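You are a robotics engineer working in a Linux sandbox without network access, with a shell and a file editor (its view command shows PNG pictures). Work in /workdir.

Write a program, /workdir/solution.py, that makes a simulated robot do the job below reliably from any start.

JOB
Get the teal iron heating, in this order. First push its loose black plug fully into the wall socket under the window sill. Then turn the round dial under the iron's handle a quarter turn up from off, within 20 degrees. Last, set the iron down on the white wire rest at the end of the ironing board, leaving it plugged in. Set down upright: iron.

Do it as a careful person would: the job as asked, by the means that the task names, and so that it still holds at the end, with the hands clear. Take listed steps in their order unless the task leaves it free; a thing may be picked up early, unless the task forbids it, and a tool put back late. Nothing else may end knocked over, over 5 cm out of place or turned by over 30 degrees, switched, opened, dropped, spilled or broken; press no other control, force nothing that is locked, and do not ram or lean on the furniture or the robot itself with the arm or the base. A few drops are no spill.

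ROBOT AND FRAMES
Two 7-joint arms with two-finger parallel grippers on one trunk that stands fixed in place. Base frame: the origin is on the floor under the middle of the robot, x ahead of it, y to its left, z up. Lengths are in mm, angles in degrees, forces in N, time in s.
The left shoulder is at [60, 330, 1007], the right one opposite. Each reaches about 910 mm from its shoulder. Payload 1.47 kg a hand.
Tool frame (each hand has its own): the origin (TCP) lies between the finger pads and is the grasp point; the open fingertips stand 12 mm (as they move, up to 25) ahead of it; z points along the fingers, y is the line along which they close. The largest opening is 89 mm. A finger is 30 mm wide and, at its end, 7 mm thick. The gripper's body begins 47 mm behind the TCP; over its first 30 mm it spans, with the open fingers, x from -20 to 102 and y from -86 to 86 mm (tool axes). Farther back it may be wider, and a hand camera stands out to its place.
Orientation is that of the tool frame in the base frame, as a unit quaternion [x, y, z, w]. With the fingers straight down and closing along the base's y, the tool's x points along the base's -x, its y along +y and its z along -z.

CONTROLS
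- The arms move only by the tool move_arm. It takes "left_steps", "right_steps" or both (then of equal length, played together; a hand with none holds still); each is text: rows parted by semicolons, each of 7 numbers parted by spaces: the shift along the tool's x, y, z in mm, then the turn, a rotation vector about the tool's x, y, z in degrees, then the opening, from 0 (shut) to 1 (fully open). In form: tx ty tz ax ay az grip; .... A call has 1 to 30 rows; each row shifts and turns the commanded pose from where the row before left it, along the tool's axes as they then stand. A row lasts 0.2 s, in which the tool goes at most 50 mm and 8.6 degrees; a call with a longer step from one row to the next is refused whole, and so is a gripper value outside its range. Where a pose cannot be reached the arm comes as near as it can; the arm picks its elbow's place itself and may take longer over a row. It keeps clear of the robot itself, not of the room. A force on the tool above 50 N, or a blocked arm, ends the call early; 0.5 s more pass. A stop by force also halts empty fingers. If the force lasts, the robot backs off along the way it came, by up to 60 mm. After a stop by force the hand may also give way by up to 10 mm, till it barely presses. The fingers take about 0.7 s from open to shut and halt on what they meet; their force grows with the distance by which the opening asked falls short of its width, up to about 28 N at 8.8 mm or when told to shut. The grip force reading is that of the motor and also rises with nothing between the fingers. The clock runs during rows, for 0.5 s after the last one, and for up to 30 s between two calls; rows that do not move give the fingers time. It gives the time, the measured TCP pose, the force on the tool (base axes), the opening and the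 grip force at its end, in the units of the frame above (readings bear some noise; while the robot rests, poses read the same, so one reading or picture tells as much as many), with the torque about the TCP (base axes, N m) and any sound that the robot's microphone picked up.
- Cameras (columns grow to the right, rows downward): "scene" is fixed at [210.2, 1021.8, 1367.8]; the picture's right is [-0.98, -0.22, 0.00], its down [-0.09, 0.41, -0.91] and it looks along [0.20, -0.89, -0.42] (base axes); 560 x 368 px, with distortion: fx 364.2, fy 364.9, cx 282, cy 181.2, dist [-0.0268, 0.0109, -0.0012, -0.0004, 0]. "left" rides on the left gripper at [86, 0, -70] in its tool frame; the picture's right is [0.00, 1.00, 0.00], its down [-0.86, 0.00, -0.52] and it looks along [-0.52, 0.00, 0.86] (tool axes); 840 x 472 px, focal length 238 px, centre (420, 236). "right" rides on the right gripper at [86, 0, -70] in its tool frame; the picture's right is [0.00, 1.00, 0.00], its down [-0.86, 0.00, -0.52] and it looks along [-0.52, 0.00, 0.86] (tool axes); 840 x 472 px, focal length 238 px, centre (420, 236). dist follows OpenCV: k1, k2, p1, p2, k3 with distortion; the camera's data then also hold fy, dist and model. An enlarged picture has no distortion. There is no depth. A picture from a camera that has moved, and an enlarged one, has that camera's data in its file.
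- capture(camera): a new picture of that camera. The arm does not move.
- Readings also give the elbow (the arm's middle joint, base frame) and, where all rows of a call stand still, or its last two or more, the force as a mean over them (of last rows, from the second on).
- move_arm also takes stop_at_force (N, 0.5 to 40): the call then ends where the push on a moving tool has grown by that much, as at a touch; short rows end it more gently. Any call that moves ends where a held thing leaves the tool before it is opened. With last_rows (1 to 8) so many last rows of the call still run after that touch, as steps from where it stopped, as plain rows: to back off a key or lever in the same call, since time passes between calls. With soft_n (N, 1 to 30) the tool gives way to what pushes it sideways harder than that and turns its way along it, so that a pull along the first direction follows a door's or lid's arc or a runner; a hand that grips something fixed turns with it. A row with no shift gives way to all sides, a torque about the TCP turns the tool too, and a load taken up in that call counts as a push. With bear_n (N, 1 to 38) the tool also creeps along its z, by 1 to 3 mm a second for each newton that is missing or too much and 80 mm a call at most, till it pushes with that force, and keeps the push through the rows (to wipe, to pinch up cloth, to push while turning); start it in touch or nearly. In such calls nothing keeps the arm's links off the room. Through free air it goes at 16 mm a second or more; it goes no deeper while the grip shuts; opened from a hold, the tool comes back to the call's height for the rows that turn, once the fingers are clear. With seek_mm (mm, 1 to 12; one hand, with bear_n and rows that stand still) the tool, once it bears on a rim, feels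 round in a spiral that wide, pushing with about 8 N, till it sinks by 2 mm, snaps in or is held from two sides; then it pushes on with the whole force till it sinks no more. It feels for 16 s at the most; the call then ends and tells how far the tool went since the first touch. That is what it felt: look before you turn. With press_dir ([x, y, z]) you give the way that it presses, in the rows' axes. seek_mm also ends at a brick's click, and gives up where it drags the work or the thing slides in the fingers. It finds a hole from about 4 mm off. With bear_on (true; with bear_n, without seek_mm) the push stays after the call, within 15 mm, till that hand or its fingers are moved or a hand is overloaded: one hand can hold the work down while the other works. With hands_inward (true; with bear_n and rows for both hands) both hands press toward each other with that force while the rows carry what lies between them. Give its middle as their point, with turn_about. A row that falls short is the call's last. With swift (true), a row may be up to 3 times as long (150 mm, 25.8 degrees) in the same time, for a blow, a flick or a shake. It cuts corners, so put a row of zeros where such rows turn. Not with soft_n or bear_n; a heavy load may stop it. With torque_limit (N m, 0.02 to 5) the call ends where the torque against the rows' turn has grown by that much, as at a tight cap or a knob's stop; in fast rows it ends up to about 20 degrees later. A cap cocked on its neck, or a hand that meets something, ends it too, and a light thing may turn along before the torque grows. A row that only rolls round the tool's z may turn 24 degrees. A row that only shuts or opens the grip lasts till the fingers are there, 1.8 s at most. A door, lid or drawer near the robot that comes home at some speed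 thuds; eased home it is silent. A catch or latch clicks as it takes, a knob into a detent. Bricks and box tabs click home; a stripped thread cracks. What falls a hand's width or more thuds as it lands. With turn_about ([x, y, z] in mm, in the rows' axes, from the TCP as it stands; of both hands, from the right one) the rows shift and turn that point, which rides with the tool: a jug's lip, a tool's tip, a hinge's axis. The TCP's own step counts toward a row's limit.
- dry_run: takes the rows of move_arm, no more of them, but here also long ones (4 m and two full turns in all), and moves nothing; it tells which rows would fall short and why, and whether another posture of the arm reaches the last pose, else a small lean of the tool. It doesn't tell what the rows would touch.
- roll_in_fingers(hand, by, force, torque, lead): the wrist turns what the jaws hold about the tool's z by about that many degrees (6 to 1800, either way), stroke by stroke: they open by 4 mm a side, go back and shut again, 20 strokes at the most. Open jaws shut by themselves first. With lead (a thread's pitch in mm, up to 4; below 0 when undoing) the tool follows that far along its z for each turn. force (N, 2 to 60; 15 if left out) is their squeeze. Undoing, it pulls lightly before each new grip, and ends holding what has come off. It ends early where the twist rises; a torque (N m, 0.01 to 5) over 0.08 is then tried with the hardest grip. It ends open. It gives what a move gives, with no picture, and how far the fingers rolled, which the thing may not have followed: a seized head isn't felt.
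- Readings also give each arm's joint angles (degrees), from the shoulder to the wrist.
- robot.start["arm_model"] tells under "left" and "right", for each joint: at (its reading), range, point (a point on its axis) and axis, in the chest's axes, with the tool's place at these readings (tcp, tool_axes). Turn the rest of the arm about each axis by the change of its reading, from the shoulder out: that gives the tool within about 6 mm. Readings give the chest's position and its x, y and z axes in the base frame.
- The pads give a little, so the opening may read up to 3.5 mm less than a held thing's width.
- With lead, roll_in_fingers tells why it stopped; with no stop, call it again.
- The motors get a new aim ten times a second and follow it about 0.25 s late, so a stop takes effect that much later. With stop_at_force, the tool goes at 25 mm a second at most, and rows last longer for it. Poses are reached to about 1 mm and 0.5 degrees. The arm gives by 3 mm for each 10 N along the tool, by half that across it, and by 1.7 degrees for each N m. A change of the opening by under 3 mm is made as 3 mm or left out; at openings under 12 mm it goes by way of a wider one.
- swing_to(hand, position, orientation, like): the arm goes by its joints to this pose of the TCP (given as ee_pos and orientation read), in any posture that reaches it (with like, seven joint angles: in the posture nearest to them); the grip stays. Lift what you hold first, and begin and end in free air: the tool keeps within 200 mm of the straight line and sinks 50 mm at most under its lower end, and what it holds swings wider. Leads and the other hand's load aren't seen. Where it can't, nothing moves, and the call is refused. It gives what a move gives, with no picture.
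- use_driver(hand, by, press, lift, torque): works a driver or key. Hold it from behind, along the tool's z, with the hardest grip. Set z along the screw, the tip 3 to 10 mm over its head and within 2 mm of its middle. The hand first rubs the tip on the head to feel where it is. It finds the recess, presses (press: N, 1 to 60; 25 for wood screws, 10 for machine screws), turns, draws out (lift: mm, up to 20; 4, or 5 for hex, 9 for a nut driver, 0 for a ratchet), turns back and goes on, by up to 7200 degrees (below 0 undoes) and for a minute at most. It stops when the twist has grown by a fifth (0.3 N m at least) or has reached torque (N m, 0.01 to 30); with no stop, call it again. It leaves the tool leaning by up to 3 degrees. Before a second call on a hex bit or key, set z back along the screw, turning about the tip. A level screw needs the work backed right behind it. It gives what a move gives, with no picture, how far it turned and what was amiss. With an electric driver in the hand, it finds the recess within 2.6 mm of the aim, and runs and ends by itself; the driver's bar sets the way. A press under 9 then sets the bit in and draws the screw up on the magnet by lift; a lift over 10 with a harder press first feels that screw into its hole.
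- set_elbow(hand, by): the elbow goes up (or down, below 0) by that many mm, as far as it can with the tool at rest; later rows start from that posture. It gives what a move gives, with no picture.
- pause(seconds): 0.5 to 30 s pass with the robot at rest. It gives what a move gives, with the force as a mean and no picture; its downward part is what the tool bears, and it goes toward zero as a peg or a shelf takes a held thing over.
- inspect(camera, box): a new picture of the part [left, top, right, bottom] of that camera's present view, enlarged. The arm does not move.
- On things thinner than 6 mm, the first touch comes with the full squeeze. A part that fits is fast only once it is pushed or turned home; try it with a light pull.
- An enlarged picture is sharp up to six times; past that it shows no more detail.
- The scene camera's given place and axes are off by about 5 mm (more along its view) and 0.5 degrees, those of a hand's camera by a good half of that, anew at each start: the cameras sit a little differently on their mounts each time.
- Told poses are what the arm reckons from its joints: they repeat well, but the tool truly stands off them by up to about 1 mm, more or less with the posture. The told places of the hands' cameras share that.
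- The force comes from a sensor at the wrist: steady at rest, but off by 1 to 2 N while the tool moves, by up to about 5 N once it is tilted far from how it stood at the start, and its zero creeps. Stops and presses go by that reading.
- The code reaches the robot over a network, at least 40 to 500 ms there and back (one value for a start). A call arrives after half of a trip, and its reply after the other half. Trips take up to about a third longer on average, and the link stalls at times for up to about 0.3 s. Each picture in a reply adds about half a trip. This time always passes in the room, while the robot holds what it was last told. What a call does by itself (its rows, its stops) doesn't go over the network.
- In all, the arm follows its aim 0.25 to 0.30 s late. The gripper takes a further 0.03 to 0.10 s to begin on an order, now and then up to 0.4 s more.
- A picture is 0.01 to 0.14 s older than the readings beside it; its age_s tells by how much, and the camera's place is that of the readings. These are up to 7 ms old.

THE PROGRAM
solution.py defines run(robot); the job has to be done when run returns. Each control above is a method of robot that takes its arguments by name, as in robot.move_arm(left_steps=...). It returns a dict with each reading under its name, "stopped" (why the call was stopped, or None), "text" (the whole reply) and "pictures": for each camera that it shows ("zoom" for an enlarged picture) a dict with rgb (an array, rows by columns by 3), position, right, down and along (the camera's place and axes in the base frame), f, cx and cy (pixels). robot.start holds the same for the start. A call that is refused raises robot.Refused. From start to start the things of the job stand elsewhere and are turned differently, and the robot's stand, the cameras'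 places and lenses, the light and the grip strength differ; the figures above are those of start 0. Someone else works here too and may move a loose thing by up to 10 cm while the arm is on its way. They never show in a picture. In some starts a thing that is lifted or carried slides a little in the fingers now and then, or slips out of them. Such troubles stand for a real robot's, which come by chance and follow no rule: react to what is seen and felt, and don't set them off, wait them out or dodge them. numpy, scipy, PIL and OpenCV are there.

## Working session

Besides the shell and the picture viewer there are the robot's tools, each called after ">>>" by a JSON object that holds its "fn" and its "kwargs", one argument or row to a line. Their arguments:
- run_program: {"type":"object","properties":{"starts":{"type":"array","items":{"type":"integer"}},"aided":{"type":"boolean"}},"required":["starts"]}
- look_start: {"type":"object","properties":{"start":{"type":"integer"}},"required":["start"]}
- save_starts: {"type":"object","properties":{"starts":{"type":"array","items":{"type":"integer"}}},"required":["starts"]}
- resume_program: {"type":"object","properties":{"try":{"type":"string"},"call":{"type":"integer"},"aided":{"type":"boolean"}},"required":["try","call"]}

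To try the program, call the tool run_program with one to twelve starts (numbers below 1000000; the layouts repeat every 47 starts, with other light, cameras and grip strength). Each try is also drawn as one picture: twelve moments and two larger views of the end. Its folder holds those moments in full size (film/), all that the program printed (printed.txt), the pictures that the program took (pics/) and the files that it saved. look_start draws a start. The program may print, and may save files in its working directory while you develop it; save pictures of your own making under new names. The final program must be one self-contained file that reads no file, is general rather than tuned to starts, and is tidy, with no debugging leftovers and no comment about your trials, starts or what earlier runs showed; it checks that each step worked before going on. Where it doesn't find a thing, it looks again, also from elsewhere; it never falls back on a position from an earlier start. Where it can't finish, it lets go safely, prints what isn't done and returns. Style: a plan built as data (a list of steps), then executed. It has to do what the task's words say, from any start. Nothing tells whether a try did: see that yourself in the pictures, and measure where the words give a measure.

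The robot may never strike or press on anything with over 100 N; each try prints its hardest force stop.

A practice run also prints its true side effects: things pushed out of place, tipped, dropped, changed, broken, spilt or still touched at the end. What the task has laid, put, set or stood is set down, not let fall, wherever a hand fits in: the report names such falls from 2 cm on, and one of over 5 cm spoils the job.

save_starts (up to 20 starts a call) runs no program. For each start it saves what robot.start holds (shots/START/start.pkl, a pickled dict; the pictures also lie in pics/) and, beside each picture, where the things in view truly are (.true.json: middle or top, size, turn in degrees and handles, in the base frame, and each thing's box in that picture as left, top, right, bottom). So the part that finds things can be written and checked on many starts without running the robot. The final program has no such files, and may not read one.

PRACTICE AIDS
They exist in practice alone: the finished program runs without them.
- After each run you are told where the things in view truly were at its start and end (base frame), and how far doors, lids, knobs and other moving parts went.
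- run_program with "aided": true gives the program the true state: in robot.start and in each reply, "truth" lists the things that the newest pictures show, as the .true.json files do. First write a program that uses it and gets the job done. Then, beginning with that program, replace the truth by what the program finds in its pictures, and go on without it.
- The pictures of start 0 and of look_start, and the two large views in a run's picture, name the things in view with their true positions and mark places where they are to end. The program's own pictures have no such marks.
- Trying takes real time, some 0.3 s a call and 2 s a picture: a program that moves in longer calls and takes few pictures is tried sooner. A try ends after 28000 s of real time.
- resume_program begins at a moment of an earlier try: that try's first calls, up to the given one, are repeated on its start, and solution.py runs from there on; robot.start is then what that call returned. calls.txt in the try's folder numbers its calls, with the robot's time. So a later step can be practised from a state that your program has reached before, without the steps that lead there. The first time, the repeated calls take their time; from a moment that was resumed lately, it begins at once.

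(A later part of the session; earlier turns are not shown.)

```bash
cd /workdir; cat dev/src/40_find*
```

```text
# ---------------------------------------------------------------- finding the things

def mirrored(points):
    return np.vstack([points, np.array(points) * [1, -1, 1]])


def largest_patch(mask):
    count, labels, stats, centres = cv2.connectedComponentsWithStats(mask.astype(np.uint8))
    if count < 2:
        return 0, None
    best = 1 + stats[1:, cv2.CC_STAT_AREA].argmax()
    return stats[best, cv2.CC_STAT_AREA], centres[best]


def hue(view, first, second):
    """How much stronger one colour channel is than another, against the picture's usual cast."""
    ratio = np.log((view.smooth[..., first] + 8) / (view.smooth[..., second] + 8))
    return ratio - np.median(ratio[view.grey > np.percentile(view.grey, 60)])


# The iron's frame: origin under its middle, x from the nose to the heel, z up.
DIAL = np.array([15.0, 0, 74])
DIAL_RADIUS, DIAL_HEIGHT, HANDLE_RADIUS = 20.8, 10.3, 15.0
HANDLE = np.array([[-68.5, 0, 69], [-58, 0, 109], [-42, 0, 123], [79.5, 0, 132], [114.5, 0, 115], [122, 0, 76]])
SOLE = mirrored([[-131, 1, 1], [-110, 14, 1], [-70, 28, 1], [-20, 42, 1], [40, 50, 1], [100, 54, 1], [140, 55, 1]])
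IRON_BACK = mirrored([[-119, 2, 48], [-60, 12.5, 70], [15, 22, 74], [137, 40, 70]])
IRON_PARTS = [Part(np.vstack([SOLE, SOLE + 23 * Z, IRON_BACK]), 1, spacing=6),
              Part(DIAL + np.vstack([circle(DIAL_RADIUS - 2, z) for z in (1.6, 6.2)]), 2, layer=1),
              *(Part(HANDLE[k:k + 2], radius, spacing=5, layer=2) for k, radius in enumerate((18, 18, 15.2, 16, 16)))]
trace_iron = tracer(IRON_PARTS)
STANDING = (20, 20, 20, 0.01, 0.01, 20)


def teal(view):
    green = hue(view, 1, 0)
    return (green > 0.22) & (hue(view, 1, 2) > -0.35 * green) & (view.open > 0)


def find_iron(views, level=None):
    """The pose of the iron on its sole, or None. One view will do where the sole's `level` is known."""
    masks = [teal(view) for view in views]
    patches = [(view, largest_patch(cv2.dilate(mask.astype(np.uint8), np.ones((9, 9)))))
               for view, mask in zip(views, masks)]
    patches = [(view, centre) for view, (area, centre) in patches if area > 800]
    if len(patches) < (2 if level is None else 1):
        return None
    if level is None:
        middle = meeting_point([v.eye for v, _ in patches], [v.rays(c) for v, c in patches])[0] - 35 * Z
    else:
        middle = np.mean([v.on_plane(c, (level + 35) * Z) for v, c in patches], 0) - 35 * Z

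    def overlap(pose):
        """How well the body covers the teal pixels, and the handle leaves them free."""
        total = 0
        for view, mask in zip(views, masks):
            drawn = np.zeros(mask.shape, np.uint8)
            cv2.fillConvexPoly(drawn, cv2.convexHull(view.project(pose.of(IRON_PARTS[0].corners)).astype(np.int32)), 1)
            width = int(2 * HANDLE_RADIUS * view.pixels_per_mm(pose.of(HANDLE[2])))
            cv2.polylines(drawn, [view.project(pose.of(HANDLE)).astype(np.int32)], False, 0, int(np.clip(width, 1, 200)))
            drawn = (drawn > 0) & (view.open > 0)
            total += np.count_nonzero(drawn & mask) / max(np.count_nonzero(drawn | mask), 1)
        return total / len(views)

    guesses = [Pose(middle, turn(yaw * Z)) @ Pose(-30 * X, np.eye(3)) for yaw in range(0, 360, 12)]
    spread = STANDING if level is None else (20, 20, 1, *STANDING[3:])
    nudges = [Pose(way * X, np.eye(3)) for way in (-12, 12)] + [Pose(way * Y, np.eye(3)) for way in (-6, 6)]
    nudges += [Pose(0 * X, turn(way * Z)) for way in (-4, 4)]
    nudges += [Pose(way * Z, np.eye(3)) for way in (-8, 8) if level is None]
    fits = []
    for guess in sorted(guesses, key=overlap)[-4:]:
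        for _ in range(12):
            better = max([guess] + [guess @ nudge for nudge in nudges], key=overlap)
            if better is guess:
                break
            guess = better
        fits.append(fit_outline(views, trace_iron, guess, (10, 7, 5, 3, 2.5, 2), spread, play=0.5))
    best = max(fits, key=lambda fit: overlap(fit.pose) + fit.marks.mean())
    return best.pose if overlap(best.pose) > 0.5 and best.marks.mean() > 0.25 else None


def iron_distance(iron, points):
    points = iron.local(points)
    return np.minimum(box_distance(points, [-133, -57, 0], [142, 57, 70]),
                      box_distance(points, [-88, -20, 0], [140, 20, 152]))


def dial_angle(views, iron):
    """How far the dial's white pointer stands clockwise from off, which is towards the nose; or None."""
    angles = np.arange(0, 360, 2)
    ways = circle(1, count=len(angles)) * [-1, 1, 1]
    spokes = DIAL + DIAL_HEIGHT * Z + np.arange(9, 18)[:, None, None] * ways
    lines = spokes + np.array([-1, 0, 1])[:, None, None, None] * Z
    found = []
    for view in views:
        white = np.log(view.smooth[..., 0] + 25)
        middle, left, right = (view.sample(white, iron.of(lines + aside * np.cross(Z, ways))) for aside in (0, -3, 3))
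        marks = np.sort(middle - np.maximum(left, right), 1)[:, :6].mean(1) * [[0.9], [1], [0.9]]
        hidden = ~view.shows(iron.of(spokes))
        for part in IRON_PARTS[2:]:
            hidden |= part.covers(iron.local(view.eye), spokes.reshape(-1, 3)).reshape(hidden.shape)
        marks = np.where(hidden.mean(0) > 0.3, 0, marks.max(0))
        found.append((marks.max(), angles[marks.argmax()]))
    mark, best = max(found)
    near = [best + wrap(angle - best) for other, angle in found if other > mark / 2 and abs(wrap(angle - best)) < 20]
    return wrap(np.mean(near) - 135) + 135 if mark > 0.15 else None


# The board's frame: origin in the middle of its top, x towards the wall, y towards the rest.
BOARD_HALF_WIDTH, BOARD_END = 190.0, 496.0
BOARD_RIM = np.array([[s * x, y, 0.0] for s in (-1, 1) for x, y in (
    (12, -612), (40, -596), (155, -328), (174, -272), (180, -225), (180, 462), (173, 479), (156, 486))])
BOARD_PART = Part(np.vstack([BOARD_RIM - 10 * Z, BOARD_RIM - 22 * Z]), 10, spacing=12, layer=1)
REST = np.array([0.0, 564, -19])
REST_PARTS = [Part([[-115, 619, -23.5], [115, 619, -23.5]], 4.5, -1, 6),
              *(Part([[x, 500, -22], [x, 612, -22]], 3, -1, 6) for x in (-100, -33.3, 33.3, 100))]


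def find_board(views, iron):
    """The pose of the board that the iron stands on, or None."""
    level = iron.place[2]
    offsets = grid(np.arange(-170, 171, 5), np.arange(-400, 561, 5), [0])
    rim, outward = BOARD_PART.outline(5000 * Z)
    guesses = []
    for yaw in (-8, -4, 0, 4, 8):
        axes, evidence = turn(yaw * Z), 0
        places = (iron.place + offsets)[:, None] + (rim[::5] @ axes.T) * [1, 1, 0] - 5 * Z
        for view in views:
            inner, outer = (view.sample(view.smooth, places + side * outward[::5] @ axes.T) + 30 for side in (-8, 8))
            evidence = evidence + (np.minimum(norm(np.log(inner / outer)), 0.4) * view.shows(places)).sum(1)
        guesses.append(Pose(np.r_[iron.place[:2] + offsets[evidence.argmax(), :2], level], axes))
    fits = [fit_outline(views, tracer([BOARD_PART]), guess, (20, 14, 10, 6, 4, 3), (30, 30, 3, 0.01, 0.01, 10))
            for guess in guesses]
    best = max(fits, key=lambda fit: fit.marks.sum())
    return best.pose if best.marks.mean() > 0.3 else None


def fit_rest(views, board):
    """The board's pose as the wires of its rest show it, or None."""
    fit = fit_outline(views, tracer([BOARD_PART] + REST_PARTS), board, (8, 5, 3, 2, 2), (6, 6, 2, 0.01, 0.01, 0.3))
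    wires = fit.marks[fit.parts > 0]
    return fit.pose if len(wires) > 40 and wires.mean() > 0.3 else None


def board_margin(points):
    """How far points of the board's frame lie inside its rim, seen from above."""
    start, _, normal = BOARD_PART.sides(1e6 * Z)
    return BOARD_PART.radius - (points[..., :2] @ normal[:, :2].T - (start * normal)[:, :2].sum(1)).max(-1)


def board_spots(board, height, inset, step):
    spots = grid(np.arange(-220, 221, step), np.arange(-640, 521, step), [height])
    return board.of(spots[board_margin(spots) > inset])


def find_reel(views, board):
    """The foot of the warm-coloured thread reel on the board, or None."""
    spots = board_spots(board, 25, 20, 4)
    marks = np.array([np.where(view.shows(spots), view.sample(cv2.blur(hue(view, 0, 2), (9, 9)), spots), np.nan)
                      for view in views])
    warmth = np.nan_to_num(np.fmin.reduce(marks))
    if warmth.max() < 0.3:
        return None
    near = (warmth > 0.7 * warmth.max()) & (norm(spots - spots[warmth.argmax()]) < 30)
    return spots[near].mean(0) - 25 * Z


# The plug's frame: origin in the middle of its body, x along the row of pins, the cord
# leaving along -y and the pins along -z.
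PLUG_HALF, PLUG_ROUNDING = np.array([17.6, 19.65, 11.5]), 5.1
PLUG_WIDTH, PLUG_FRONT, PIN_LENGTH, PIN_SPACING = 36.0, 12.0, 19.0, 19.0
PLUG_PARTS = [Part(grid([-1, 1], [-1, 1], [-1, 1]) * (PLUG_HALF - PLUG_ROUNDING), PLUG_ROUNDING, 1, 2.5),
              Part([[0, -20, 2], [0, -30, 2]], 5.3, 1),
              *(Part([[x, 0, -PLUG_FRONT], [x, 0, 2.2 - PLUG_FRONT - PIN_LENGTH]], 2.2)
                for x in (-PIN_SPACING / 2, PIN_SPACING / 2))]
trace_plug, trace_plug_body = tracer(PLUG_PARTS), tracer(PLUG_PARTS[:1])
trace_plug_finely = tracer([Part(part.corners, part.radius, part.tone, part.spacing / 2.5) for part in PLUG_PARTS])


def dark_lumps(views, spots):
    """For each spot: how much it looks like a dark thing of the plug's size."""
    marks = []
    for view in views:
        shade = np.log(view.smooth.mean(2) + 20)
        across = axes_along(spots.mean(0) - view.eye, np.array([0.8, 0.6, 0])).T
        inner = view.sample(shade, spots[:, None] + np.vstack([circle(13, count=10), circle(6, count=5)]) @ across)
        outer = view.sample(shade, spots[:, None] + circle(35, count=16) @ across)
        darker = np.sort(outer)[:, 1:11] - np.sort(inner)[:, 5:14].mean(1, keepdims=True)
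        marks.append(np.where(view.shows(spots), (np.clip(darker, -0.2, 0.3) + 0.15 * darker).mean(1), np.nan))
    return np.nan_to_num(np.fmax(marks, 0).sum(0) / np.maximum(np.isfinite(marks).sum(0), 1.5))


def plug_places(views, board, others):
    """Places on the board where the plug may lie, the likeliest first."""
    spots = board_spots(board, 25, -25, 4)
    spots = spots[others(spots) > 12]
    marks, places = dark_lumps(views, spots), []
    while marks.max() > 0.08 and len(places) < 3:
        places.append(spots[marks.argmax()])
        marks[norm(spots - places[-1]) < 50] = 0
    return places


def plug_bottom(pose, parts=PLUG_PARTS):
    return min(pose.of(part.corners)[:, 2].min() - part.radius for part in parts)


def plug_guesses(views, middle):
    """Poses of the plug's body, within 12 mm of `middle`, whose outlines suit the views best."""
    turns = Rotation.random(1500, random_state=1).as_matrix()
    sides = turns.transpose(0, 2, 1)
    half, shifts = PLUG_HALF - PLUG_ROUNDING, grid(*[np.arange(-10, 11, 2.5)] * 3)
    shifts = shifts[norm(shifts) < 12]
    evidence = np.zeros((len(turns), len(shifts)), np.float32)
    for view in views:
        across = axes_along(middle - view.eye, np.array([0.8, 0.6, 0]))
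        flat = middle + grid(np.arange(-48, 48), np.arange(-48, 48), [0]).reshape(96, 96, 3) @ across.T
        blurred = cv2.GaussianBlur(view.rgb, (0, 0), 0.5 * view.pixels_per_mm(middle))
        shade = np.log(view.sample(blurred, flat).mean(2) + 25)
        slope = np.stack([ndimage.gaussian_filter(shade, 1.3, order) for order in ((1, 0), (0, 1))], -1)
        size = norm(slope)[..., None]
        slope *= (view.shows(flat)[..., None] / (size + 0.05)).astype(np.float32)
        ways = circle(1, count=32)[:, :2]
        facing = np.clip(slope @ ways.T, 0, None) ** 2
        normals = unit(np.cross(sides, across[:, 2]))
        centres = np.einsum("nab,b,nbi->nai", np.sign(np.round(normals @ turns, 6)), half, sides) + PLUG_ROUNDING * normals
        length = half * norm(np.cross(sides, across[:, 2])) + 2
        moved = np.round(shifts @ across[:, :2]).astype(int) @ [96 * 32, 32]
        for side, share in itertools.product((-1, 1), (-0.8, 0, 0.8)):
            pixel = np.round((side * centres + share * half[:, None] * sides) @ across[:, :2]).astype(int) + 48
            index = pixel @ [96 * 32, 32] + (side * normals @ across[:, :2] @ ways.T).argmax(-1)
            evidence += np.einsum("na,nas->ns", length / length.sum(1, keepdims=True),
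                                  facing.ravel()[index[..., None] + moved])
    guesses = []
    for k in np.argsort(-evidence.max(1))[:150]:
        if all(abs(np.diag(turns[k].T @ other.axes)).min() < 0.95 for other in guesses):
            guesses.append(Pose(middle + shifts[evidence[k].argmax()], turns[k]))
    return guesses[:10]


def plug_merit(views, fit, level):
    """How well the boot and pins of a fit suit the pictures of a plug that lies at `level`."""
    pins = fit.pose.of(grid([-PIN_SPACING / 2, PIN_SPACING / 2], [0], np.arange(-28, -14, 2)))
    boot = fit.pose.of(grid([-3, 0, 3], [-24, -28, -32], [2]))
    boot_shows = boot[:, 2].mean() > level
    merit = 0.012 * boot_shows * (fit.marks[fit.parts == 1] - 0.35).sum() / len(views)
    merit += 0.008 * (fit.marks[fit.parts > 1] - 0.25).sum() / len(views)
    for view in views:
        shade = np.log(view.smooth.mean(2) + 20)
        body = np.median(view.sample(shade, fit.pose.of(grid([-10, 0, 10], [-12, 0, 12], [-5, 5]))))
        merit -= 0.3 * boot_shows * np.clip(view.sample(shade, boot) - body - 0.4, 0, 0.6).mean() / len(views)
        if fit.pose.local(view.eye)[2] < -PLUG_FRONT:
            merit += 0.1 * (np.clip(view.sample(shade, pins) - body, 0, 0.6).mean() - 0.3) / len(views)
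    afloat = max(plug_bottom(fit.pose) - level, level - plug_bottom(fit.pose, PLUG_PARTS[:1] + PLUG_PARTS[2:]))
    return merit - 0.02 * np.clip(afloat - 2.5, 0, 8)


def fit_plug(views, near, level):
    """The pose of the plug that lies about `near`, and the merit of that pose."""
    spots = near + grid(*[np.arange(-24, 25, 3)] * 3)
    marks = dark_lumps(views, spots)
    middle, bodies, distinct = spots[marks >= marks.max() - 0.02].mean(0), [], []
    for _ in range(2):
        bodies += [fit_outline(views, trace_plug_body, guess, (5, 4, 3, 2, 1.5, 1.2), play=0.5)
                   for guess in plug_guesses(views, middle)]
        bodies.sort(key=lambda fit: -fit.marks.mean())
        middle = bodies[0].pose.place
    for fit in bodies:
        if all(abs(np.diag(fit.pose.axes.T @ other.pose.axes)).min() < 0.99 for other in distinct):
            distinct.append(fit)
    fits = [(body, fit_outline(views, trace_plug, body.pose @ Pose(0 * X, turn(flip)), (1.5, 1.2), play=0.5))
            for body in distinct[:3] for flip in (0 * X, 180 * X, 180 * Y, 180 * Z)]
    merits = [body.marks.mean() + plug_merit(views, fit, level) for body, fit in fits]
    return fits[np.argmax(merits)][1].pose, max(merits)


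def fit_held_plug(view, expected):
    """The pose of the plug between the fingers, where it may have slid or swung from `expected`; or None."""
    def fit_from(y, z, pitch):
        guess = expected @ Pose(np.array([0.0, y, z]), turn(pitch * X))
        return fit_outline([view], trace_plug_finely, guess, (3, 2, 1.2, 0.8, 0.6), (0.7, 5, 5, 8, 0.7, 0.7), faint=0.06)

    fit = fit_from(0, 0, 0)
    if fit.marks.mean() < 0.75 or max(fit.pose.gap(expected)) > 3:
        fits = [fit_from(*guess) for guess in grid([-10, -5, 0, 5, 10], [-10, -5, 0, 5], [-20, -10, 0, 10, 20])]
        fit = max([fit] + fits, key=lambda fit: (fit.marks - 0.3).sum() - 0.1 * sum(fit.pose.gap(expected)))
    return fit.pose if fit.marks.mean() > 0.4 else None


# The socket's frame: origin on its face between the holes, y up and z out of the wall.
HOLES = np.array([[-PIN_SPACING / 2, 0, 0], [PIN_SPACING / 2, 0, 0]])
SOCKET_PARTS = [Part(circle(25.3, count=48), 0.1, 1, 4), Part(circle(24.2, count=48), 0.1, -1, 4),
                *(Part(hole + circle(2.9), 0.1, 1, 1) for hole in HOLES)]
trace_socket = tracer(SOCKET_PARTS, solid=False)
SEATED = Pose(PLUG_FRONT * Z, np.eye(3))


def socket_places(views, board):
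    """Poses on a wall behind the board at which the views show two holes in a plate, the likeliest first."""
    axes, first = axes_along(-board.axes[:, 0], -board.axes[:, 1]), views[0]
    specks = cv2.morphologyEx(np.log(first.smooth.mean(2) + 20), cv2.MORPH_BLACKHAT, np.ones((7, 7))) * first.open
    peaks = np.argwhere((specks == ndimage.maximum_filter(specks, 5)) & (specks > 0.1))
    pixels = peaks[np.argsort(-specks[tuple(peaks.T)])[:400], ::-1]
    places = np.vstack([first.on_plane(pixels, board.of(depth * X), axes[:, 2]) for depth in range(220, 900, 3)])
    places = places[first.pose.local(places)[:, 2] > 0] - axes @ HOLES[0]
    face = np.vstack([circle(18, count=10), circle(33, count=12), [0 * X]])
    marks = np.full(len(places), np.inf)
    for view in views:
        shade = np.log(view.smooth.mean(2) + 20)
        holes, around = (view.sample(shade, places[:, None] + points @ axes.T) for points in (HOLES, face))
        marks = np.minimum(marks, (around.min(1) - holes.max(1) - around.std(1)) * view.shows(places))
    found = []
    while len(places) and marks.max() > 0.04 and len(found) < 3:
        found.append(Pose(places[marks.argmax()], axes))
        marks[norm(places - found[-1].place) < 60] = 0
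    return found


def fit_socket(views, guess, spread):
    """The socket's pose, within about `spread` of `guess`, or None."""
    reaches = [reach for reach in (8, 5, 3) if reach <= 2 * spread] + [2, 1.2, 0.8]
    fit = fit_outline(views, trace_socket, guess, reaches, (spread, spread, spread, 0.01, 0.3, 0.01), play=0.4, faint=0.07)
    return fit.pose if fit.marks.mean() > 0.35 else None


def socket_is_taken(views, socket):
    """Whether something dark covers the middle of the socket."""
    def shade(points):
        return np.median([view.sample(view.grey, socket.of(points)) for view in views])
    return shade(circle(5, PLUG_FRONT)) < 0.55 * shade(circle(36))


def hide_plug(view, plug):
    view.hide(plug.of(grid([-1, 1], [-1, 1], [-1, 1]) * (PLUG_HALF + 2)))
    view.hide(plug.of(grid([-13, 13], [-3, 3], [-PLUG_FRONT, -PLUG_FRONT - PIN_LENGTH - 1])))


def plug_gap(views, socket):
    """The socket's pose and how far the plug in it stands out from its face, or None."""
    fits = [fit_outline(views, trace_plug_body, socket @ SEATED.ahead(gap), (3, 2, 1.5, 1.2), (3, 3, 3, 2, 2, 2), play=0.4)
            for gap in (0, 5, 10, 15)]
    plug = max(fits, key=lambda fit: fit.marks.mean())
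    for view in views:
        view.hide(plug.pose.of(grid([-1, 1], [-1, 1], [-1, 1]) * (PLUG_HALF + 2)))
    socket = fit_socket(views, socket, 3)
    if socket is None or plug.marks.mean() < 0.35:
        return None
    return socket, socket.local(plug.pose.place)[2] - PLUG_FRONT
```

```bash
cd /workdir; cat dev/src/50_arm* dev/src/60_room*
```

```text
# ---------------------------------------------------------------- the arms

PICTURE_SIZE = np.array([840, 472])


def between(start, goal, long_way=False, stride=120.0, swing=40.0):
    """Poses that lead from `start` to `goal`; the tool rolls the short way round or the long way."""
    tilt = np.cross(start.axes[:, 2], goal.axes[:, 2])
    tilt = unit(tilt) * np.degrees(np.arctan2(norm(tilt), start.axes[:, 2] @ goal.axes[:, 2]))
    roll = turn_vector((turn(tilt) @ start.axes).T @ goal.axes)[2]
    if long_way:
        roll -= np.copysign(360, roll)
    shift = goal.place - start.place
    count = max(1, int(np.ceil(max(norm(shift) / stride, np.hypot(norm(tilt), roll) / swing) - 0.01)))
    return [Pose(start.place + share * shift, turn(share * tilt) @ start.axes @ turn(share * roll * Z))
            for share in np.arange(1, count + 1) / count]


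def divided(poses, stride, swing):
    """The way through `poses`, without the first, in steps no longer than given."""
    return [pose for start, goal in zip(poses, poses[1:]) if max(start.gap(goal)) > 0.01
            for pose in between(start, goal, False, stride, swing)]


class Linkage:
    """An arm's joints, to foresee which postures a way asks for."""

    def __init__(self, model, chest):
        self.at, self.limits = np.array(model["at"]), np.array(model["range"]).T
        self.points, self.axes = chest + model["point"], unit(model["axis"])
        self.tool = Pose(chest + model["tcp"], np.array(model["tool_axes"]).T)

    def posed(self, angles):
        """The tool's pose, and a point and the axis of each joint."""
        frame, points, axes = Pose(0 * X, np.eye(3)), [], []
        for point, axis, change in zip(self.points, self.axes, angles - self.at):
            rotation = turn(change * axis)
            frame = frame @ Pose(point - rotation @ point, rotation)
            points.append(frame.of(point))
            axes.append(frame.axes @ axis)
        return frame @ self.tool, np.array(points), np.array(axes)

    def follow(self, angles, poses):
        """How awkward it is to go through `poses` (inf if out of reach), and the elbow and wrist at each."""
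        strain, joints = 0.0, []
        for pose in poses:
            for _ in range(10):
                tool, points, axes = self.posed(angles)
                miss = np.r_[pose.place - tool.place, 4 * turn_vector(pose.axes @ tool.axes.T)]
                if norm(miss) < 0.5:
                    break
                slopes = np.hstack([np.radians(np.cross(axes, tool.place - points)), 4 * axes])
                wanted = np.clip(angles * [1, 1, 0, 1, 1, 1, 1], self.limits[0] + 6, self.limits[1] - 6)
                urge = 4.0 * (wanted != angles)
                urge[2] = 0.02
                step = np.linalg.solve(slopes @ slopes.T + np.diag(urge + 0.1), slopes @ miss + urge * (wanted - angles))
                angles = np.clip(angles + step * min(1, 25 / abs(step).max()), *self.limits)
            if norm(miss) > 8:
                return np.inf, []
            strain = max(strain, 3 * max(abs(angles[2]) - 25, 0) + 3 * max(abs(angles[6]) - 155, 0) + 20 * norm(miss))
            joints.append(points[[3, 5]])
        return strain, joints


class Arm:
    """One arm with its gripper and camera. `readings` is shared by both arms."""

    def __init__(self, robot, side, readings):
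        self.robot, self.side, self.readings = robot, side, readings
        self.linkage = Linkage(readings["arm_model"][side], np.array(readings["chest position"]))
        self.shoulder = self.linkage.points[0]
        self.asked, self.aimed = self.opening, self.pose
        self.correction = camera_correction(View(readings["pictures"][side]), self.opening)[0]
        self.first_view = hand_view(readings["pictures"][side], self.correction, self.opening)

    @property
    def pose(self):
        return Pose(self.reading("ee_pos"), Rotation.from_quat(self.reading("orientation")).as_matrix())

    @property
    def aim(self):
        """The pose that the next rows start from."""
        distance, angle = self.aimed.gap(self.pose)
        return self.aimed if distance < 2.5 and angle < 1.5 else self.pose

    @property
    def opening(self):
        return float(self.reading("grip_width"))

    @property
    def force(self):
        return self.reading("ft_force")

    def reading(self, name):
        return np.array(self.readings[f"{self.side}_{name}"], float)

    def call(self, control, **arguments):
        reply = getattr(self.robot, control)(**arguments)
        self.readings.update(reply)
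        return reply

    def steps(self, poses):
        """The rows that lead from the present pose through `poses`, as an argument of a call."""
        rows = []
        for before, pose in zip([self.aim] + poses, poses):
            step = before.inverse() @ pose
            rows.append([*step.place, *turn_vector(step.axes), min(self.asked / FULL_OPENING, 1)])
        return {f"{self.side}_steps": "; ".join(" ".join(f"{value:.4f}" for value in row) for row in rows)}

    def foresee(self, poses):
        return self.linkage.follow(self.reading("joint angles"), poses)

    def reaches(self, poses):
        try:
            return "fall short" not in self.robot.dry_run(**self.steps(poses[:30]))["text"]
        except self.robot.Refused:
            return False

    def move(self, poses, stride=45.0, swing=8.0, **options):
        """Go through `poses`. Gives why the arm stopped early, or None."""
        way, stopped = divided([self.aim] + poses, stride, swing), None
        while way and not stopped:
            stopped = self.play(way[:30], **options)["stopped"]
            way = divided([self.aim] + way[30:], 49, 8.5)
        return stopped

    def go(self, poses, **options):
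        """Go through `poses`, where nothing should be in the way."""
        stopped = self.move(poses, **options)
        distance, angle = self.pose.gap(poses[-1])
        if stopped or distance > 12 or angle > 6:
            raise Trouble(stopped or f"the {self.side} hand fell short")

    def play(self, way, **options):
        reply = self.call("move_arm", **self.steps(way), **options)
        self.aimed = self.pose if reply["stopped"] or "bear_n" in options else way[-1]
        return reply

    def stay(self, rows=1, **options):
        return self.play([self.aim] * rows, **options)

    def grip(self, opening):
        self.asked = opening
        self.stay()

    def would_see(self, pose, points):
        """The share of `points` that the camera shows past the open fingers, with the tool at `pose`."""
        return self.first_view.shows(self.first_view.pose.of((pose @ CAMERA).local(points))).mean()

    def view(self, point=None, radius=None):
        """A picture of the hand's camera: all of it, or enlarged round `point`."""
        self.stay()
        if point is None:
            picture = self.call("capture", camera=self.side)["pictures"][self.side]
        else:
            seen = (self.pose @ CAMERA @ self.correction).local(point)
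            focal = self.first_view.f
            size = PICTURE_SIZE * np.clip(2 * radius * focal * norm(seen) / seen[2] ** 2 / PICTURE_SIZE[1], 1 / 6, 1)
            corner = np.clip(seen[:2] / seen[2] * focal + (PICTURE_SIZE - size) / 2, 0, PICTURE_SIZE - size)
            box = [int(round(value)) for value in (*corner, *(corner + size))]
            picture = self.call("inspect", camera=self.side, box=box)["pictures"]["zoom"]
        return hand_view(picture, self.correction, self.opening)


# ---------------------------------------------------------------- ways through the room

def hand_balls(opening):
    """Centres (in the tool's frame) and radii of balls that fill out the hand."""
    tip, y = fingertip(opening), opening / 2
    balls = [[x, y + 4, tip - 8, 8] for x in (-8, 8)]
    balls += [[0, y + 6, tip - 25, 16], [0, y + 16, tip - 48, 22], [0, 45, -68, 30], [0, 25, -105, 38],
              [0, 0, -145, 48], [0, 0, -195, 50], [0, 0, -245, 55],
              [92, 0, -80, 28], [55, 0, -85, 22], [-42, 0, -105, 24]]
    balls = np.array(balls, float)
    balls = np.vstack([balls, balls * [1, -1, 1, 1]])
    return balls[:, :3], balls[:, 3]


class Room:
    """Where the things are, as far as they have been found."""

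    def __init__(self):
        self.board = self.iron = self.reel = self.socket = None

    @property
    def level(self):
        return self.board.place[2] if self.board else 0

    def loose_distance(self, points):
        """How far points are from the iron and the reel."""
        distance = iron_distance(self.iron, points)
        if self.reel is not None:
            distance = np.minimum(distance, box_distance(points - self.reel, [-15, -15, 0], [15, 15, 40]))
        return distance

    def distance(self, points):
        """How far points are from all that is known."""
        if self.board is None:
            return np.full(points.shape[:-1], np.inf)
        over = self.board.local(points)
        beside = np.maximum(-board_margin(over), 0)
        distance = np.minimum(np.where(beside > 0, np.hypot(beside, np.maximum(over[..., 2], 0)), over[..., 2]),
                              self.loose_distance(points))
        if self.socket is not None:
            before = self.socket.local(points)
            sill = box_distance(before, [-2000, 78, -100], [2000, 2000, 30])
            distance = np.minimum(distance, np.minimum(before[..., 2], sill))
        return distance

    def clearance(self, poses, opening, joints=()):
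        """The least gap that the hand, and the forearm between `joints`, leave at each pose."""
        centres, radii = hand_balls(opening)
        gaps = (self.distance(np.array([pose.of(centres) for pose in poses])) - radii).min(1)
        if len(joints):
            elbows, wrists = np.array(joints).transpose(1, 0, 2)
            forearms = elbows + np.linspace(0, 1, 6)[:, None, None] * (wrists - elbows)
            gaps = np.minimum(gaps, self.distance(forearms).min(0) - 55)
        return gaps

    def ways(self, arm, goal, then=(), heights=(0, 130, 260)):
        """Clear ways to `goal` after which the arm can go on through `then`, each with its cost.

        A way rises to the lowest of `heights` over the board that clears everything.
        """
        start, opening = arm.aim, max(arm.asked, arm.opening)
        needed = min(15, *(self.clearance([start, goal], opening) - 1))
        found = []
        for long_way in (False, True):
            for height in heights:
                up, over = (pose.shifted(max(self.level + height - pose.place[2], 0) * Z) for pose in (start, goal))
                way = [up, *between(up, over, long_way), goal]
                if self.clearance([start] + divided([start] + way, 25, 10), opening).min() < needed:
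                    continue
                strain, joints = arm.foresee(way + divided([goal, *then], 120, 40))
                if joints and self.clearance(way, opening, joints[:len(way)]).min() >= min(needed, 0):
                    found.append((strain + sum(a.gap(b)[1] for a, b in zip([start] + way, way)) / 4, way))
                break
        return found

    def travel(self, arm, choices, heights=(0, 130, 260), **options):
        """Take the arm to the easiest of `choices`, each (goal, poses to follow, extra cost). Gives its number."""
        ways = [(cost + extra, number, way) for number, (goal, then, extra) in enumerate(choices)
                for cost, way in self.ways(arm, goal, then, heights)]
        for _, number, way in sorted(ways, key=lambda entry: entry[0])[:6]:
            if arm.reaches(way + divided([way[-1], *choices[number][1]], 400, 90)):
                arm.go(way, **options)
                return number
        return None


def camera_poses(eye, target):
    """Tool poses, with the fingers more or less down, whose camera stands at `eye` and has `target` in view."""
    towards = target - eye
    lean = max(np.degrees(np.arccos(-unit(towards)[2])) - 38, 0) * unit(np.cross(towards, Z))
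    choices = [turn(lean) @ facing_down(heading(-towards) + roll) for roll in range(-105, 106, 35)]
    return [Pose(eye - axes @ CAMERA.place, axes) for axes in choices]


def ring(centre, bearings, distance, height):
    return [centre + distance * turn(bearing * Z) @ X + height * Z for bearing in bearings]
```

```bash
cd /workdir; cat dev/src/70_job* | head -420
```

```text
# ---------------------------------------------------------------- the job

INSERTION_PITCHES = (24, 18, 30)   # how far the tool leans down from the plug's pins as it plugs in
PLUG_GRASP_DEPTH = 20.5            # from the TCP to the plug's middle
PLUG_LYING_TILT = 28.0
CORD_CLEARANCES = (150, 260)       # heights at which the cord under a held plug clears the board's edge
HANDLE_GRASP = np.array([10.0, 0, 129])
CARRY_HEIGHT = 18.0
QUARTER_TURN, STROKE = 90.0, 23.0


def plug_hold(pitch, camera_side):
    """The tool's pose in the plug's frame, with the fingers closing along the row of pins."""
    axes = turn(-pitch * X) @ axes_along(-Z, camera_side * Y)
    return Pose(0 * X, axes).ahead(-PLUG_GRASP_DEPTH)


def seated_tool(socket, hold):
    """The tool's pose, camera uppermost, once the plug that it holds by `hold` is home."""
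    poses = [socket @ SEATED @ Pose(0 * X, turn(roll * Z)) @ hold for roll in (0, 180)]
    return max(poses, key=lambda pose: pose.axes[2, 0])


def fit_to_insert(hold):
    """Whether this hold lets the plug go in, with the hand under the sill and over the board."""
    pitch = -np.sign(hold.axes[1, 0]) * np.degrees(np.arctan2(hold.axes[1, 2], -hold.axes[2, 2]))
    tip = hold.of(fingertip(PLUG_WIDTH) * Z)
    return 9 < pitch < 36 and -10 < tip[2] < 6 and abs(tip[1]) < 16


def parking_place(arm):
    return arm.shoulder * [1, 1.3, 1] + [240, 0, 240]


def is_parked(arm):
    return norm(arm.pose.place - parking_place(arm)) < 20


class Job:
    def __init__(self, robot):
        readings = dict(robot.start)
        self.left, self.right = self.arms = [Arm(robot, side, readings) for side in ("left", "right")]
        self.room = Room()
        self.overviews = [arm.first_view for arm in self.arms]
        self.overviews_taken = 0
        self.lying = None              # how the plug lay before it was taken up
        self.plug_hold = None          # the arm that holds the plug, and its tool's pose in the plug's frame
        self.iron_hold = None          # the same for the iron
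        self.gap = None                # how far the plug stands out of the socket, if it is in it
        self.dial = None

    # ---- moving and looking

    def travel(self, arm, goal, then=(), **options):
        if self.room.travel(arm, [(goal, then, 0)], **options) is None:
            raise Trouble(f"the {arm.side} hand finds no way")

    def park(self, arm):
        if not is_parked(arm):
            arm.asked = FULL_OPENING
            choices = [(Pose(parking_place(arm), facing_down(way)), [], 0) for way in range(0, 360, 45)]
            if self.room.travel(arm, choices) is None:
                raise Trouble(f"the {arm.side} hand finds no way up")

    def use(self, arm):
        """Make room for this arm."""
        self.park(self.left if arm is self.right else self.right)

    def nearest_arm(self, point):
        return min(self.arms, key=lambda arm: norm(point - arm.shoulder))

    def look(self, arm, target, radius, eyes, count, whole=False):
        """Pictures of what lies within `radius` of `target`, from the first `count` of `eyes` within reach."""
        self.use(arm)
        arm.asked, views = FULL_OPENING, []
        for eye in eyes:
            around = target + np.vstack([circle(share * radius, count=12) for share in (0.15, 0.4, 0.7)])
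            shares = [(pose, arm.would_see(pose, around)) for pose in camera_poses(eye, target)]
            if self.room.travel(arm, [(pose, [], 400 * (1 - share)) for pose, share in shares if share > 0.8]) is not None:
                views.append(arm.view() if whole else arm.view(target, radius))
            if len(views) == count:
                return views
        raise Trouble(f"the {arm.side} hand finds too few places to look from")

    def overview(self):
        """Wide pictures of the board from both hands, from other places each time."""
        views, self.overviews = self.overviews, None
        if views is None:
            self.overviews_taken += 1
            ahead, aside, up = ((330, 150, 1280), (420, 220, 1250), (270, 190, 1330))[self.overviews_taken % 3]
            for arm in sorted(self.arms, key=is_parked):
                arm.asked = FULL_OPENING
                side = np.sign(arm.shoulder[1])
                self.travel(arm, Pose(np.array([ahead, side * aside, up]), facing_down(180 + 15 * side)))
            views = [arm.view() for arm in self.arms]
        return views

    # ---- finding the way about

    def knows_room(self):
        return self.room.socket is not None

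    def survey(self):
        room = self.room
        if room.board is None:
            views = self.overview()
            iron = find_iron(views)
            board = iron and find_board(views, iron)
            if board is None:
                raise Trouble("the iron on its board was not seen")
            room.iron, room.board = find_iron(views, board.place[2]) or iron, board
            room.reel = find_reel(views, board)
            self.overviews = views
        for arm, along in ((self.left, 80), (self.left, 330), (self.right, -250)):
            target = room.board.of([500, along, 20])
            eyes = [room.board.of([130, along + aside, 250]) for aside in (150, -50, 50, -150)]
            for guess in socket_places(self.look(arm, target, 100, eyes, 2, whole=True), room.board):
                room.socket = fit_socket([arm.view(guess.place, 70)], guess, 8)
                if room.socket:
                    return
        raise Trouble("no socket was seen")

    # ---- the plug

    def plug_is_home(self):
        socket, self.gap = self.room.socket, None
        eyes = [socket.of([aside, 170, out]) for out, aside in ((210, -130), (230, 10), (260, -200), (300, -60))]
        views = self.look(self.left, socket.place, 60, eyes, 2)
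        if socket_is_taken(views, socket):
            found = plug_gap(views, socket)
        else:
            socket = fit_socket(views, socket, 5)
            found = socket and (socket, None)
        if found is None:
            raise Trouble("the socket does not show clearly")
        self.room.socket, self.gap = found
        return self.gap is not None and self.gap < 1.5

    def plug_in(self):
        if self.gap is not None:
            return self.press_plug_home()
        plug = self.locate_plug()
        holds = [(plug_hold(side * pitch, side), 3 * abs(pitch - INSERTION_PITCHES[0]))
                 for side in (1, -1) for pitch in INSERTION_PITCHES]
        holds = [(hold, cost) for hold, cost in holds if self.can_insert(self.left, hold)]
        if self.pick_plug(self.left, plug, holds):
            return self.insert_plug()
        holds = [(plug_hold(pitch, side), 0) for side in (1, -1) for pitch in range(-75, 121, 15)]
        if not any(self.pick_plug(arm, plug, holds) for arm in self.arms):
            raise Trouble("the plug lies out of reach")
        self.lay_plug()

    def can_insert(self, arm, hold):
        seated = seated_tool(self.room.socket, hold)
        return bool(self.room.ways(arm, self.before_socket(seated), [seated]))

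    def before_socket(self, seated):
        return seated.shifted(self.room.socket.axes @ [0, 50, 120])

    def locate_plug(self):
        room = self.room
        for near in plug_places(self.overview(), room.board, room.loose_distance):
            arm = self.left if norm((near - self.left.shoulder)[:2]) < 690 else self.right
            bearings = heading(arm.shoulder - near) + np.array([70, 0, -70, 35, -35, 110, -110])
            views = self.look(arm, near, 55, ring(near, bearings, 190, 235), 3)
            plug, merit = fit_plug(views, near, room.level)
            if merit > 0.45:
                return plug
        raise Trouble("the plug was not seen")

    def pick_plug(self, arm, plug, holds):
        """Take up the plug by the easiest of `holds`. False if the arm can manage none of them."""
        tilts = [np.degrees(np.arccos(-(plug @ hold).axes[2, 2])) for hold, _ in holds]
        holds = [(hold, cost + 2 * tilt) for (hold, cost), tilt in zip(holds, tilts)
                 if tilt < 65 and self.room.clearance([plug @ hold], PLUG_WIDTH + 12)[0] > 0]
        self.use(arm)
        arm.asked = PLUG_WIDTH + 12
        chosen = self.room.travel(arm, [((plug @ hold).ahead(-55), [plug @ hold, (plug @ hold).shifted(80 * Z)], cost)
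                                        for hold, cost in holds])
        if chosen is None:
            return False
        hold = holds[chosen][0]
        seen = fit_outline([arm.view(plug.place, 45)], trace_plug, plug, (4, 3, 2, 1.5, 1.2), (3, 3, 3, 3, 3, 3))
        if seen.marks.mean() < 0.35 or max(seen.pose.gap(plug)) > 7:
            raise Trouble("the plug has moved")
        arm.go([(seen.pose @ hold).ahead(-35), seen.pose @ hold], stop_at_force=8)
        arm.grip(0)
        if abs(arm.opening - PLUG_WIDTH) > 2.5:
            raise Trouble("the fingers did not close on the plug")
        self.plug_hold, self.lying = (arm, hold), plug
        arm.go([arm.aim.shifted(80 * Z)], stride=25)
        self.see_held_plug()
        return True

    def see_held_plug(self, radius=45, beside=None):
        """Measure how the plug sits in the fingers. Gives the picture, which also shows `beside`."""
        arm, hold = self.plug_hold
        if arm.opening < PLUG_WIDTH - 10:
            raise Trouble("the plug slipped out")
        expected = arm.pose @ hold.inverse()
        view = arm.view(expected.place if beside is None else (2 * expected.place + beside) / 3, radius)
        plug = fit_held_plug(view, expected)
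        if plug is None:
            raise Trouble("the plug does not show clearly in the fingers")
        self.plug_hold = arm, plug.inverse() @ arm.pose
        hide_plug(view, plug)
        return view

    def lay_plug(self):
        """Lay the held plug, pins down, on a free part of the board, so that it can be taken up to be plugged in.

        It is turned as little as possible from how it lay before, since its cord would twist it back.
        """
        room, (arm, hold) = self.room, self.plug_hold
        if room.socket.local(arm.pose.place)[2] < 140:
            arm.go([self.before_socket(arm.aim)], stride=25)
        spots = board_spots(room.board, 30, 110, 30)
        spots = spots[room.loose_distance(spots) > 90]
        for spot in sorted(spots, key=lambda spot: norm(spot - self.lying.place))[:12:3]:
            choices = []
            for yaw in range(0, 360, 20):
                laid = Pose(spot, turn(yaw * Z) @ turn(PLUG_LYING_TILT * X))
                laid = laid.shifted((room.level - plug_bottom(laid)) * Z)
                next_grasp = laid @ plug_hold(INSERTION_PITCHES[0], 1)
                costs = [cost for cost, _ in room.ways(self.left, next_grasp.ahead(-55), [next_grasp])]
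                if costs and room.clearance([laid @ hold], PLUG_WIDTH + 12)[0] > 0:
                    choices.append(((laid @ hold).shifted(50 * Z), [laid @ hold], min(costs) + 3 * laid.gap(self.lying)[1]))
            chosen = room.travel(arm, choices, CORD_CLEARANCES, stride=30)
            if chosen is not None:
                break
        else:
            raise Trouble("no place to lay the plug")
        arm.stay(2)
        arm.move(choices[chosen][1], stop_at_force=7)
        arm.grip(PLUG_WIDTH + 14)
        self.plug_hold = None
        arm.go([arm.aim.ahead(-50)], stride=20)

    def insert_plug(self):
        arm, out = self.plug_hold[0], self.room.socket.axes[:, 2]
        seated = seated_tool(self.room.socket, self.plug_hold[1])
        self.travel(arm, self.before_socket(seated), [seated], stride=35)
        if not any(self.start_pins() for _ in range(3)):
            raise Trouble("the pins did not find the holes")
        self.push_home(arm)
        arm.grip(PLUG_WIDTH + 16)
        self.plug_hold = None
        arm.go([arm.aim.shifted(50 * out), self.before_socket(arm.aim)], stride=25)

    def start_pins(self):
        """Line the held plug up by sight and feel its pins into the holes. False if they stay outside."""
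        room, arm = self.room, self.plug_hold[0]
        out = room.socket.axes[:, 2]
        seated = seated_tool(room.socket, self.plug_hold[1])
        for standoff in (55, 30, 30, 30):
            arm.go([seated.shifted(standoff * out)], stride=25)
            view = self.see_held_plug(65, room.socket.place)
            if not fit_to_insert(self.plug_hold[1]):
                raise Trouble("the plug has shifted too far in the fingers")
            room.socket = fit_socket([view], room.socket, 1.5) or room.socket
            aimed, seated = seated, seated_tool(room.socket, self.plug_hold[1])
            if standoff < 40 and max(aimed.gap(seated)) < 2:
                break
        arm.go([seated.shifted((PIN_LENGTH + 5) * out)], stride=10)
        arm.move([seated.shifted(8 * out)], stop_at_force=6)
        if (arm.pose.place - seated.place) @ out > PIN_LENGTH - 4:
            arm.stay(3, bear_n=20, seek_mm=6, press_dir=(-out @ arm.pose.axes).tolist())
        return (arm.pose.place - seated.place) @ out < PIN_LENGTH - 5

    def push_home(self, arm):
        """Push towards the wall until the plug snaps in or goes no farther."""
        inward = -self.room.socket.axes[:, 2]
        for force in (34, 40, None):
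            options = {"stop_at_force": force} if force else {}
            reply = arm.play(divided([arm.aim, arm.aim.shifted(30 * inward)], 1, 1), **options)
            if "snap" in reply["text"]:
                return

    def press_plug_home(self):
        """Push on the back of a plug that is only partly in, with the shut fingers."""
        arm, socket = self.left, self.room.socket
        self.use(arm)
        arm.asked = 0
        back = socket.of([0, 0, 2 * PLUG_FRONT + self.gap])
        axes = seated_tool(socket, plug_hold(INSERTION_PITCHES[1], 1)).axes
        touching = Pose(back - axes @ [10, 0, fingertip(0)], axes)
        self.travel(arm, self.before_socket(touching), [touching.shifted(-self.gap * socket.axes[:, 2])])
        arm.go([touching.shifted(8 * socket.axes[:, 2])], stride=25)
        self.push_home(arm)
        arm.go([self.before_socket(touching)], stride=25)

    # ---- the iron

    def locate_iron(self):
        """Find the iron anew. Gives the pictures of it, which also show its dial."""
        room = self.room
        for _ in range(3):
            middle = room.iron.of([5, 0, 75])
            bearings = heading(room.iron.axes[:, 0]) + np.array([90, -90, 60, -60, 120, -120])
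            views = self.look(self.nearest_arm(middle), middle, 170, ring(middle, bearings, 215, 190), 2)
            iron = find_iron(views)
            if iron is not None and max(iron.gap(room.iron)) < 25:
                room.iron = iron
                return views
            room.iron = iron or find_iron(self.overview()) or room.iron
        raise Trouble("the iron was not seen standing on its sole")

    def reach_over_iron(self, arm, choices):
        """Bring the open fingers over the handle by the easiest of `choices`, each (grasp, poses to follow, cost).

        Gives that choice's number and the iron as it stands there, or None if none is within reach.
        """
        room = self.room
        self.use(arm)
        height = room.iron.place[2] + 172 + fingertip(arm.asked)
        chosen = room.travel(arm, [(grasp.shifted((height - grasp.place[2]) * Z), [grasp, *then], cost)
                                   for grasp, then, cost in choices])
        if chosen is None:
            return None
        seen = fit_outline([arm.view()], trace_iron, room.iron, (5, 3, 2, 1.5), (1, 4, 0.5, 0.01, 0.01, 2))
        if seen.marks.mean() < 0.3 or max(seen.pose.gap(room.iron)) > 6:
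            raise Trouble("the iron has moved")
        return chosen, seen.pose

    def dial_is_set(self):
        views = self.locate_iron()
        self.dial = dial_angle(views, self.room.iron)
        if self.dial is None:
            raise Trouble("the dial's pointer was not seen")
        return abs(self.dial - QUARTER_TURN) < 10

    def turn_dial(self):
        """Straddle the handle, pinch the dial's rim and turn it in strokes that stay clear of the handle."""
        room, width = self.room, 2 * DIAL_RADIUS
        holds = [Pose(DIAL + (fingertip(width) + 2) * Z, facing_down(way)) for way in (0, 180)]
        choices = [(room.iron @ hold, [room.iron @ hold @ Pose(0 * X, turn(roll * Z)) for roll in (-15, 15)], cost)
                   for hold, cost in zip(holds, (0, 60))]
        for arm in sorted(self.arms, key=lambda arm: norm(room.iron.place - arm.shoulder)):
            arm.asked = width + 11
            reached = self.reach_over_iron(arm, choices)
            if reached:
                break
        else:
            raise Trouble("the dial is out of reach")
        grasp = reached[1] @ holds[reached[0]]
        above = grasp.shifted((arm.pose.place[2] - grasp.place[2]) * Z)
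        arm.move([above, grasp.shifted(-9 * Z)], stop_at_force=4)
        touch = arm.pose.place[2] - grasp.place[2]
        if touch > 4:
            raise Trouble("the fingers met something above the dial")
        grasp = grasp.shifted((max(touch, -7) + 3) * Z)
        remaining = QUARTER_TURN - self.dial
        strokes = int(np.ceil(abs(remaining) / STROKE - 0.1))
        before, after = (grasp @ Pose(0 * X, turn(way * remaining / strokes / 2 * Z)) for way in (-1, 1))
        for _ in range(strokes):
            arm.go([before], swing=6)
            arm.grip(width - 3.5)
            if arm.opening < width - 3:
                raise Trouble("the fingers missed the dial")
            arm.go([after], swing=4)
            arm.grip(width + 9)
        arm.go([grasp, above], stride=30)

    def iron_is_resting(self):
        def on_rest():
            off = abs(self.room.board.local(self.room.iron.place) - REST)
            return (off < [30, 16, 8]).all() and abs(self.room.iron.axes[:, 0] @ self.room.board.axes[:, 1]) < 0.2

        if on_rest() or self.dial is None:
            self.locate_iron()
        self.dial = None
        return on_rest()

    def carry_ways(self, goal, turned=1.0):
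        """Ways for the iron to `goal` (in the board's frame) that pass the reel, each with its cost.

        The nose is swung towards the wall by way of the side on which the cord runs to the socket.
        """
        room = self.room
        start = room.board.inverse() @ room.iron
        swing = -turned * ((heading(-start.axes[:, 0]) + 110) % 360 - 110)
        ways = []
        for lane, lift in itertools.product((60, 95, 0, -60, -95), (CARRY_HEIGHT, 50)):
            turning = np.array([lane, min(start.place[1] + 120, goal[1]), lift])
            shares = np.linspace(0, 1, int(abs(swing) / 25) + 2)
            way = [Pose((1 - share) * np.r_[start.place[:2], lift] + share * turning, turn(share * swing * Z) @ start.axes)
                   for share in shares]
            way += [Pose(np.array([x, y, lift]), way[-1].axes)
                    for x, y in ((lane, goal[1] - 130), goal[:2]) if y >= turning[1]]
            way = [room.board @ pose for pose in way]
            if room.reel is None or min(iron_distance(pose, room.reel + 20 * Z) for pose in divided(way, 15, 6)) > 28:
                ways.append((way, 5 * (lift - CARRY_HEIGHT) + abs(lane - 60) / 10 + 200 * (1 - turned)))
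        return sorted(ways, key=lambda entry: entry[1])[:2]

    def rest_iron(self):
        """Carry the iron to the rest or, where only the right hand reaches it, first to the middle of the board."""
        room = self.room
        rest = room.board.of(REST)
        eyes = ring(rest, heading(-room.board.axes[:, 1]) + np.array([0, -40, 40]), 130, 280)
        views = self.look(self.left, rest, 160, eyes, 1, whole=True)
        board = fit_rest(views, room.board)
        if board is None:
            raise Trouble("the rest was not seen")
        room.board = board
        if self.carry_iron(self.left, self.carry_ways(REST), REST[2]):
            return
        middle = room.board.local([room.board.place[0] + 40, -20, room.level])
        if not self.carry_iron(self.right, [way for turned in (1, 0.7, 0.4) for way in self.carry_ways(middle, turned)], 0):
            raise Trouble("the iron is out of reach")

    def carry_iron(self, arm, ways, depth):
        """Carry the iron along the easiest of `ways` and set it down. False if the arm can manage none."""
        room = self.room
        choices = [(Pose(HANDLE_GRASP, facing_down(camera)), way, cost) for camera in (0, 180) for way, cost in ways]
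        arm.asked = 2 * HANDLE_RADIUS + 36
        reached = self.reach_over_iron(arm, [(room.iron @ hold, [pose @ hold for pose in way], cost)
                                             for hold, way, cost in choices])
        if reached is None:
            return False
        hold, way, _ = choices[reached[0]]
```

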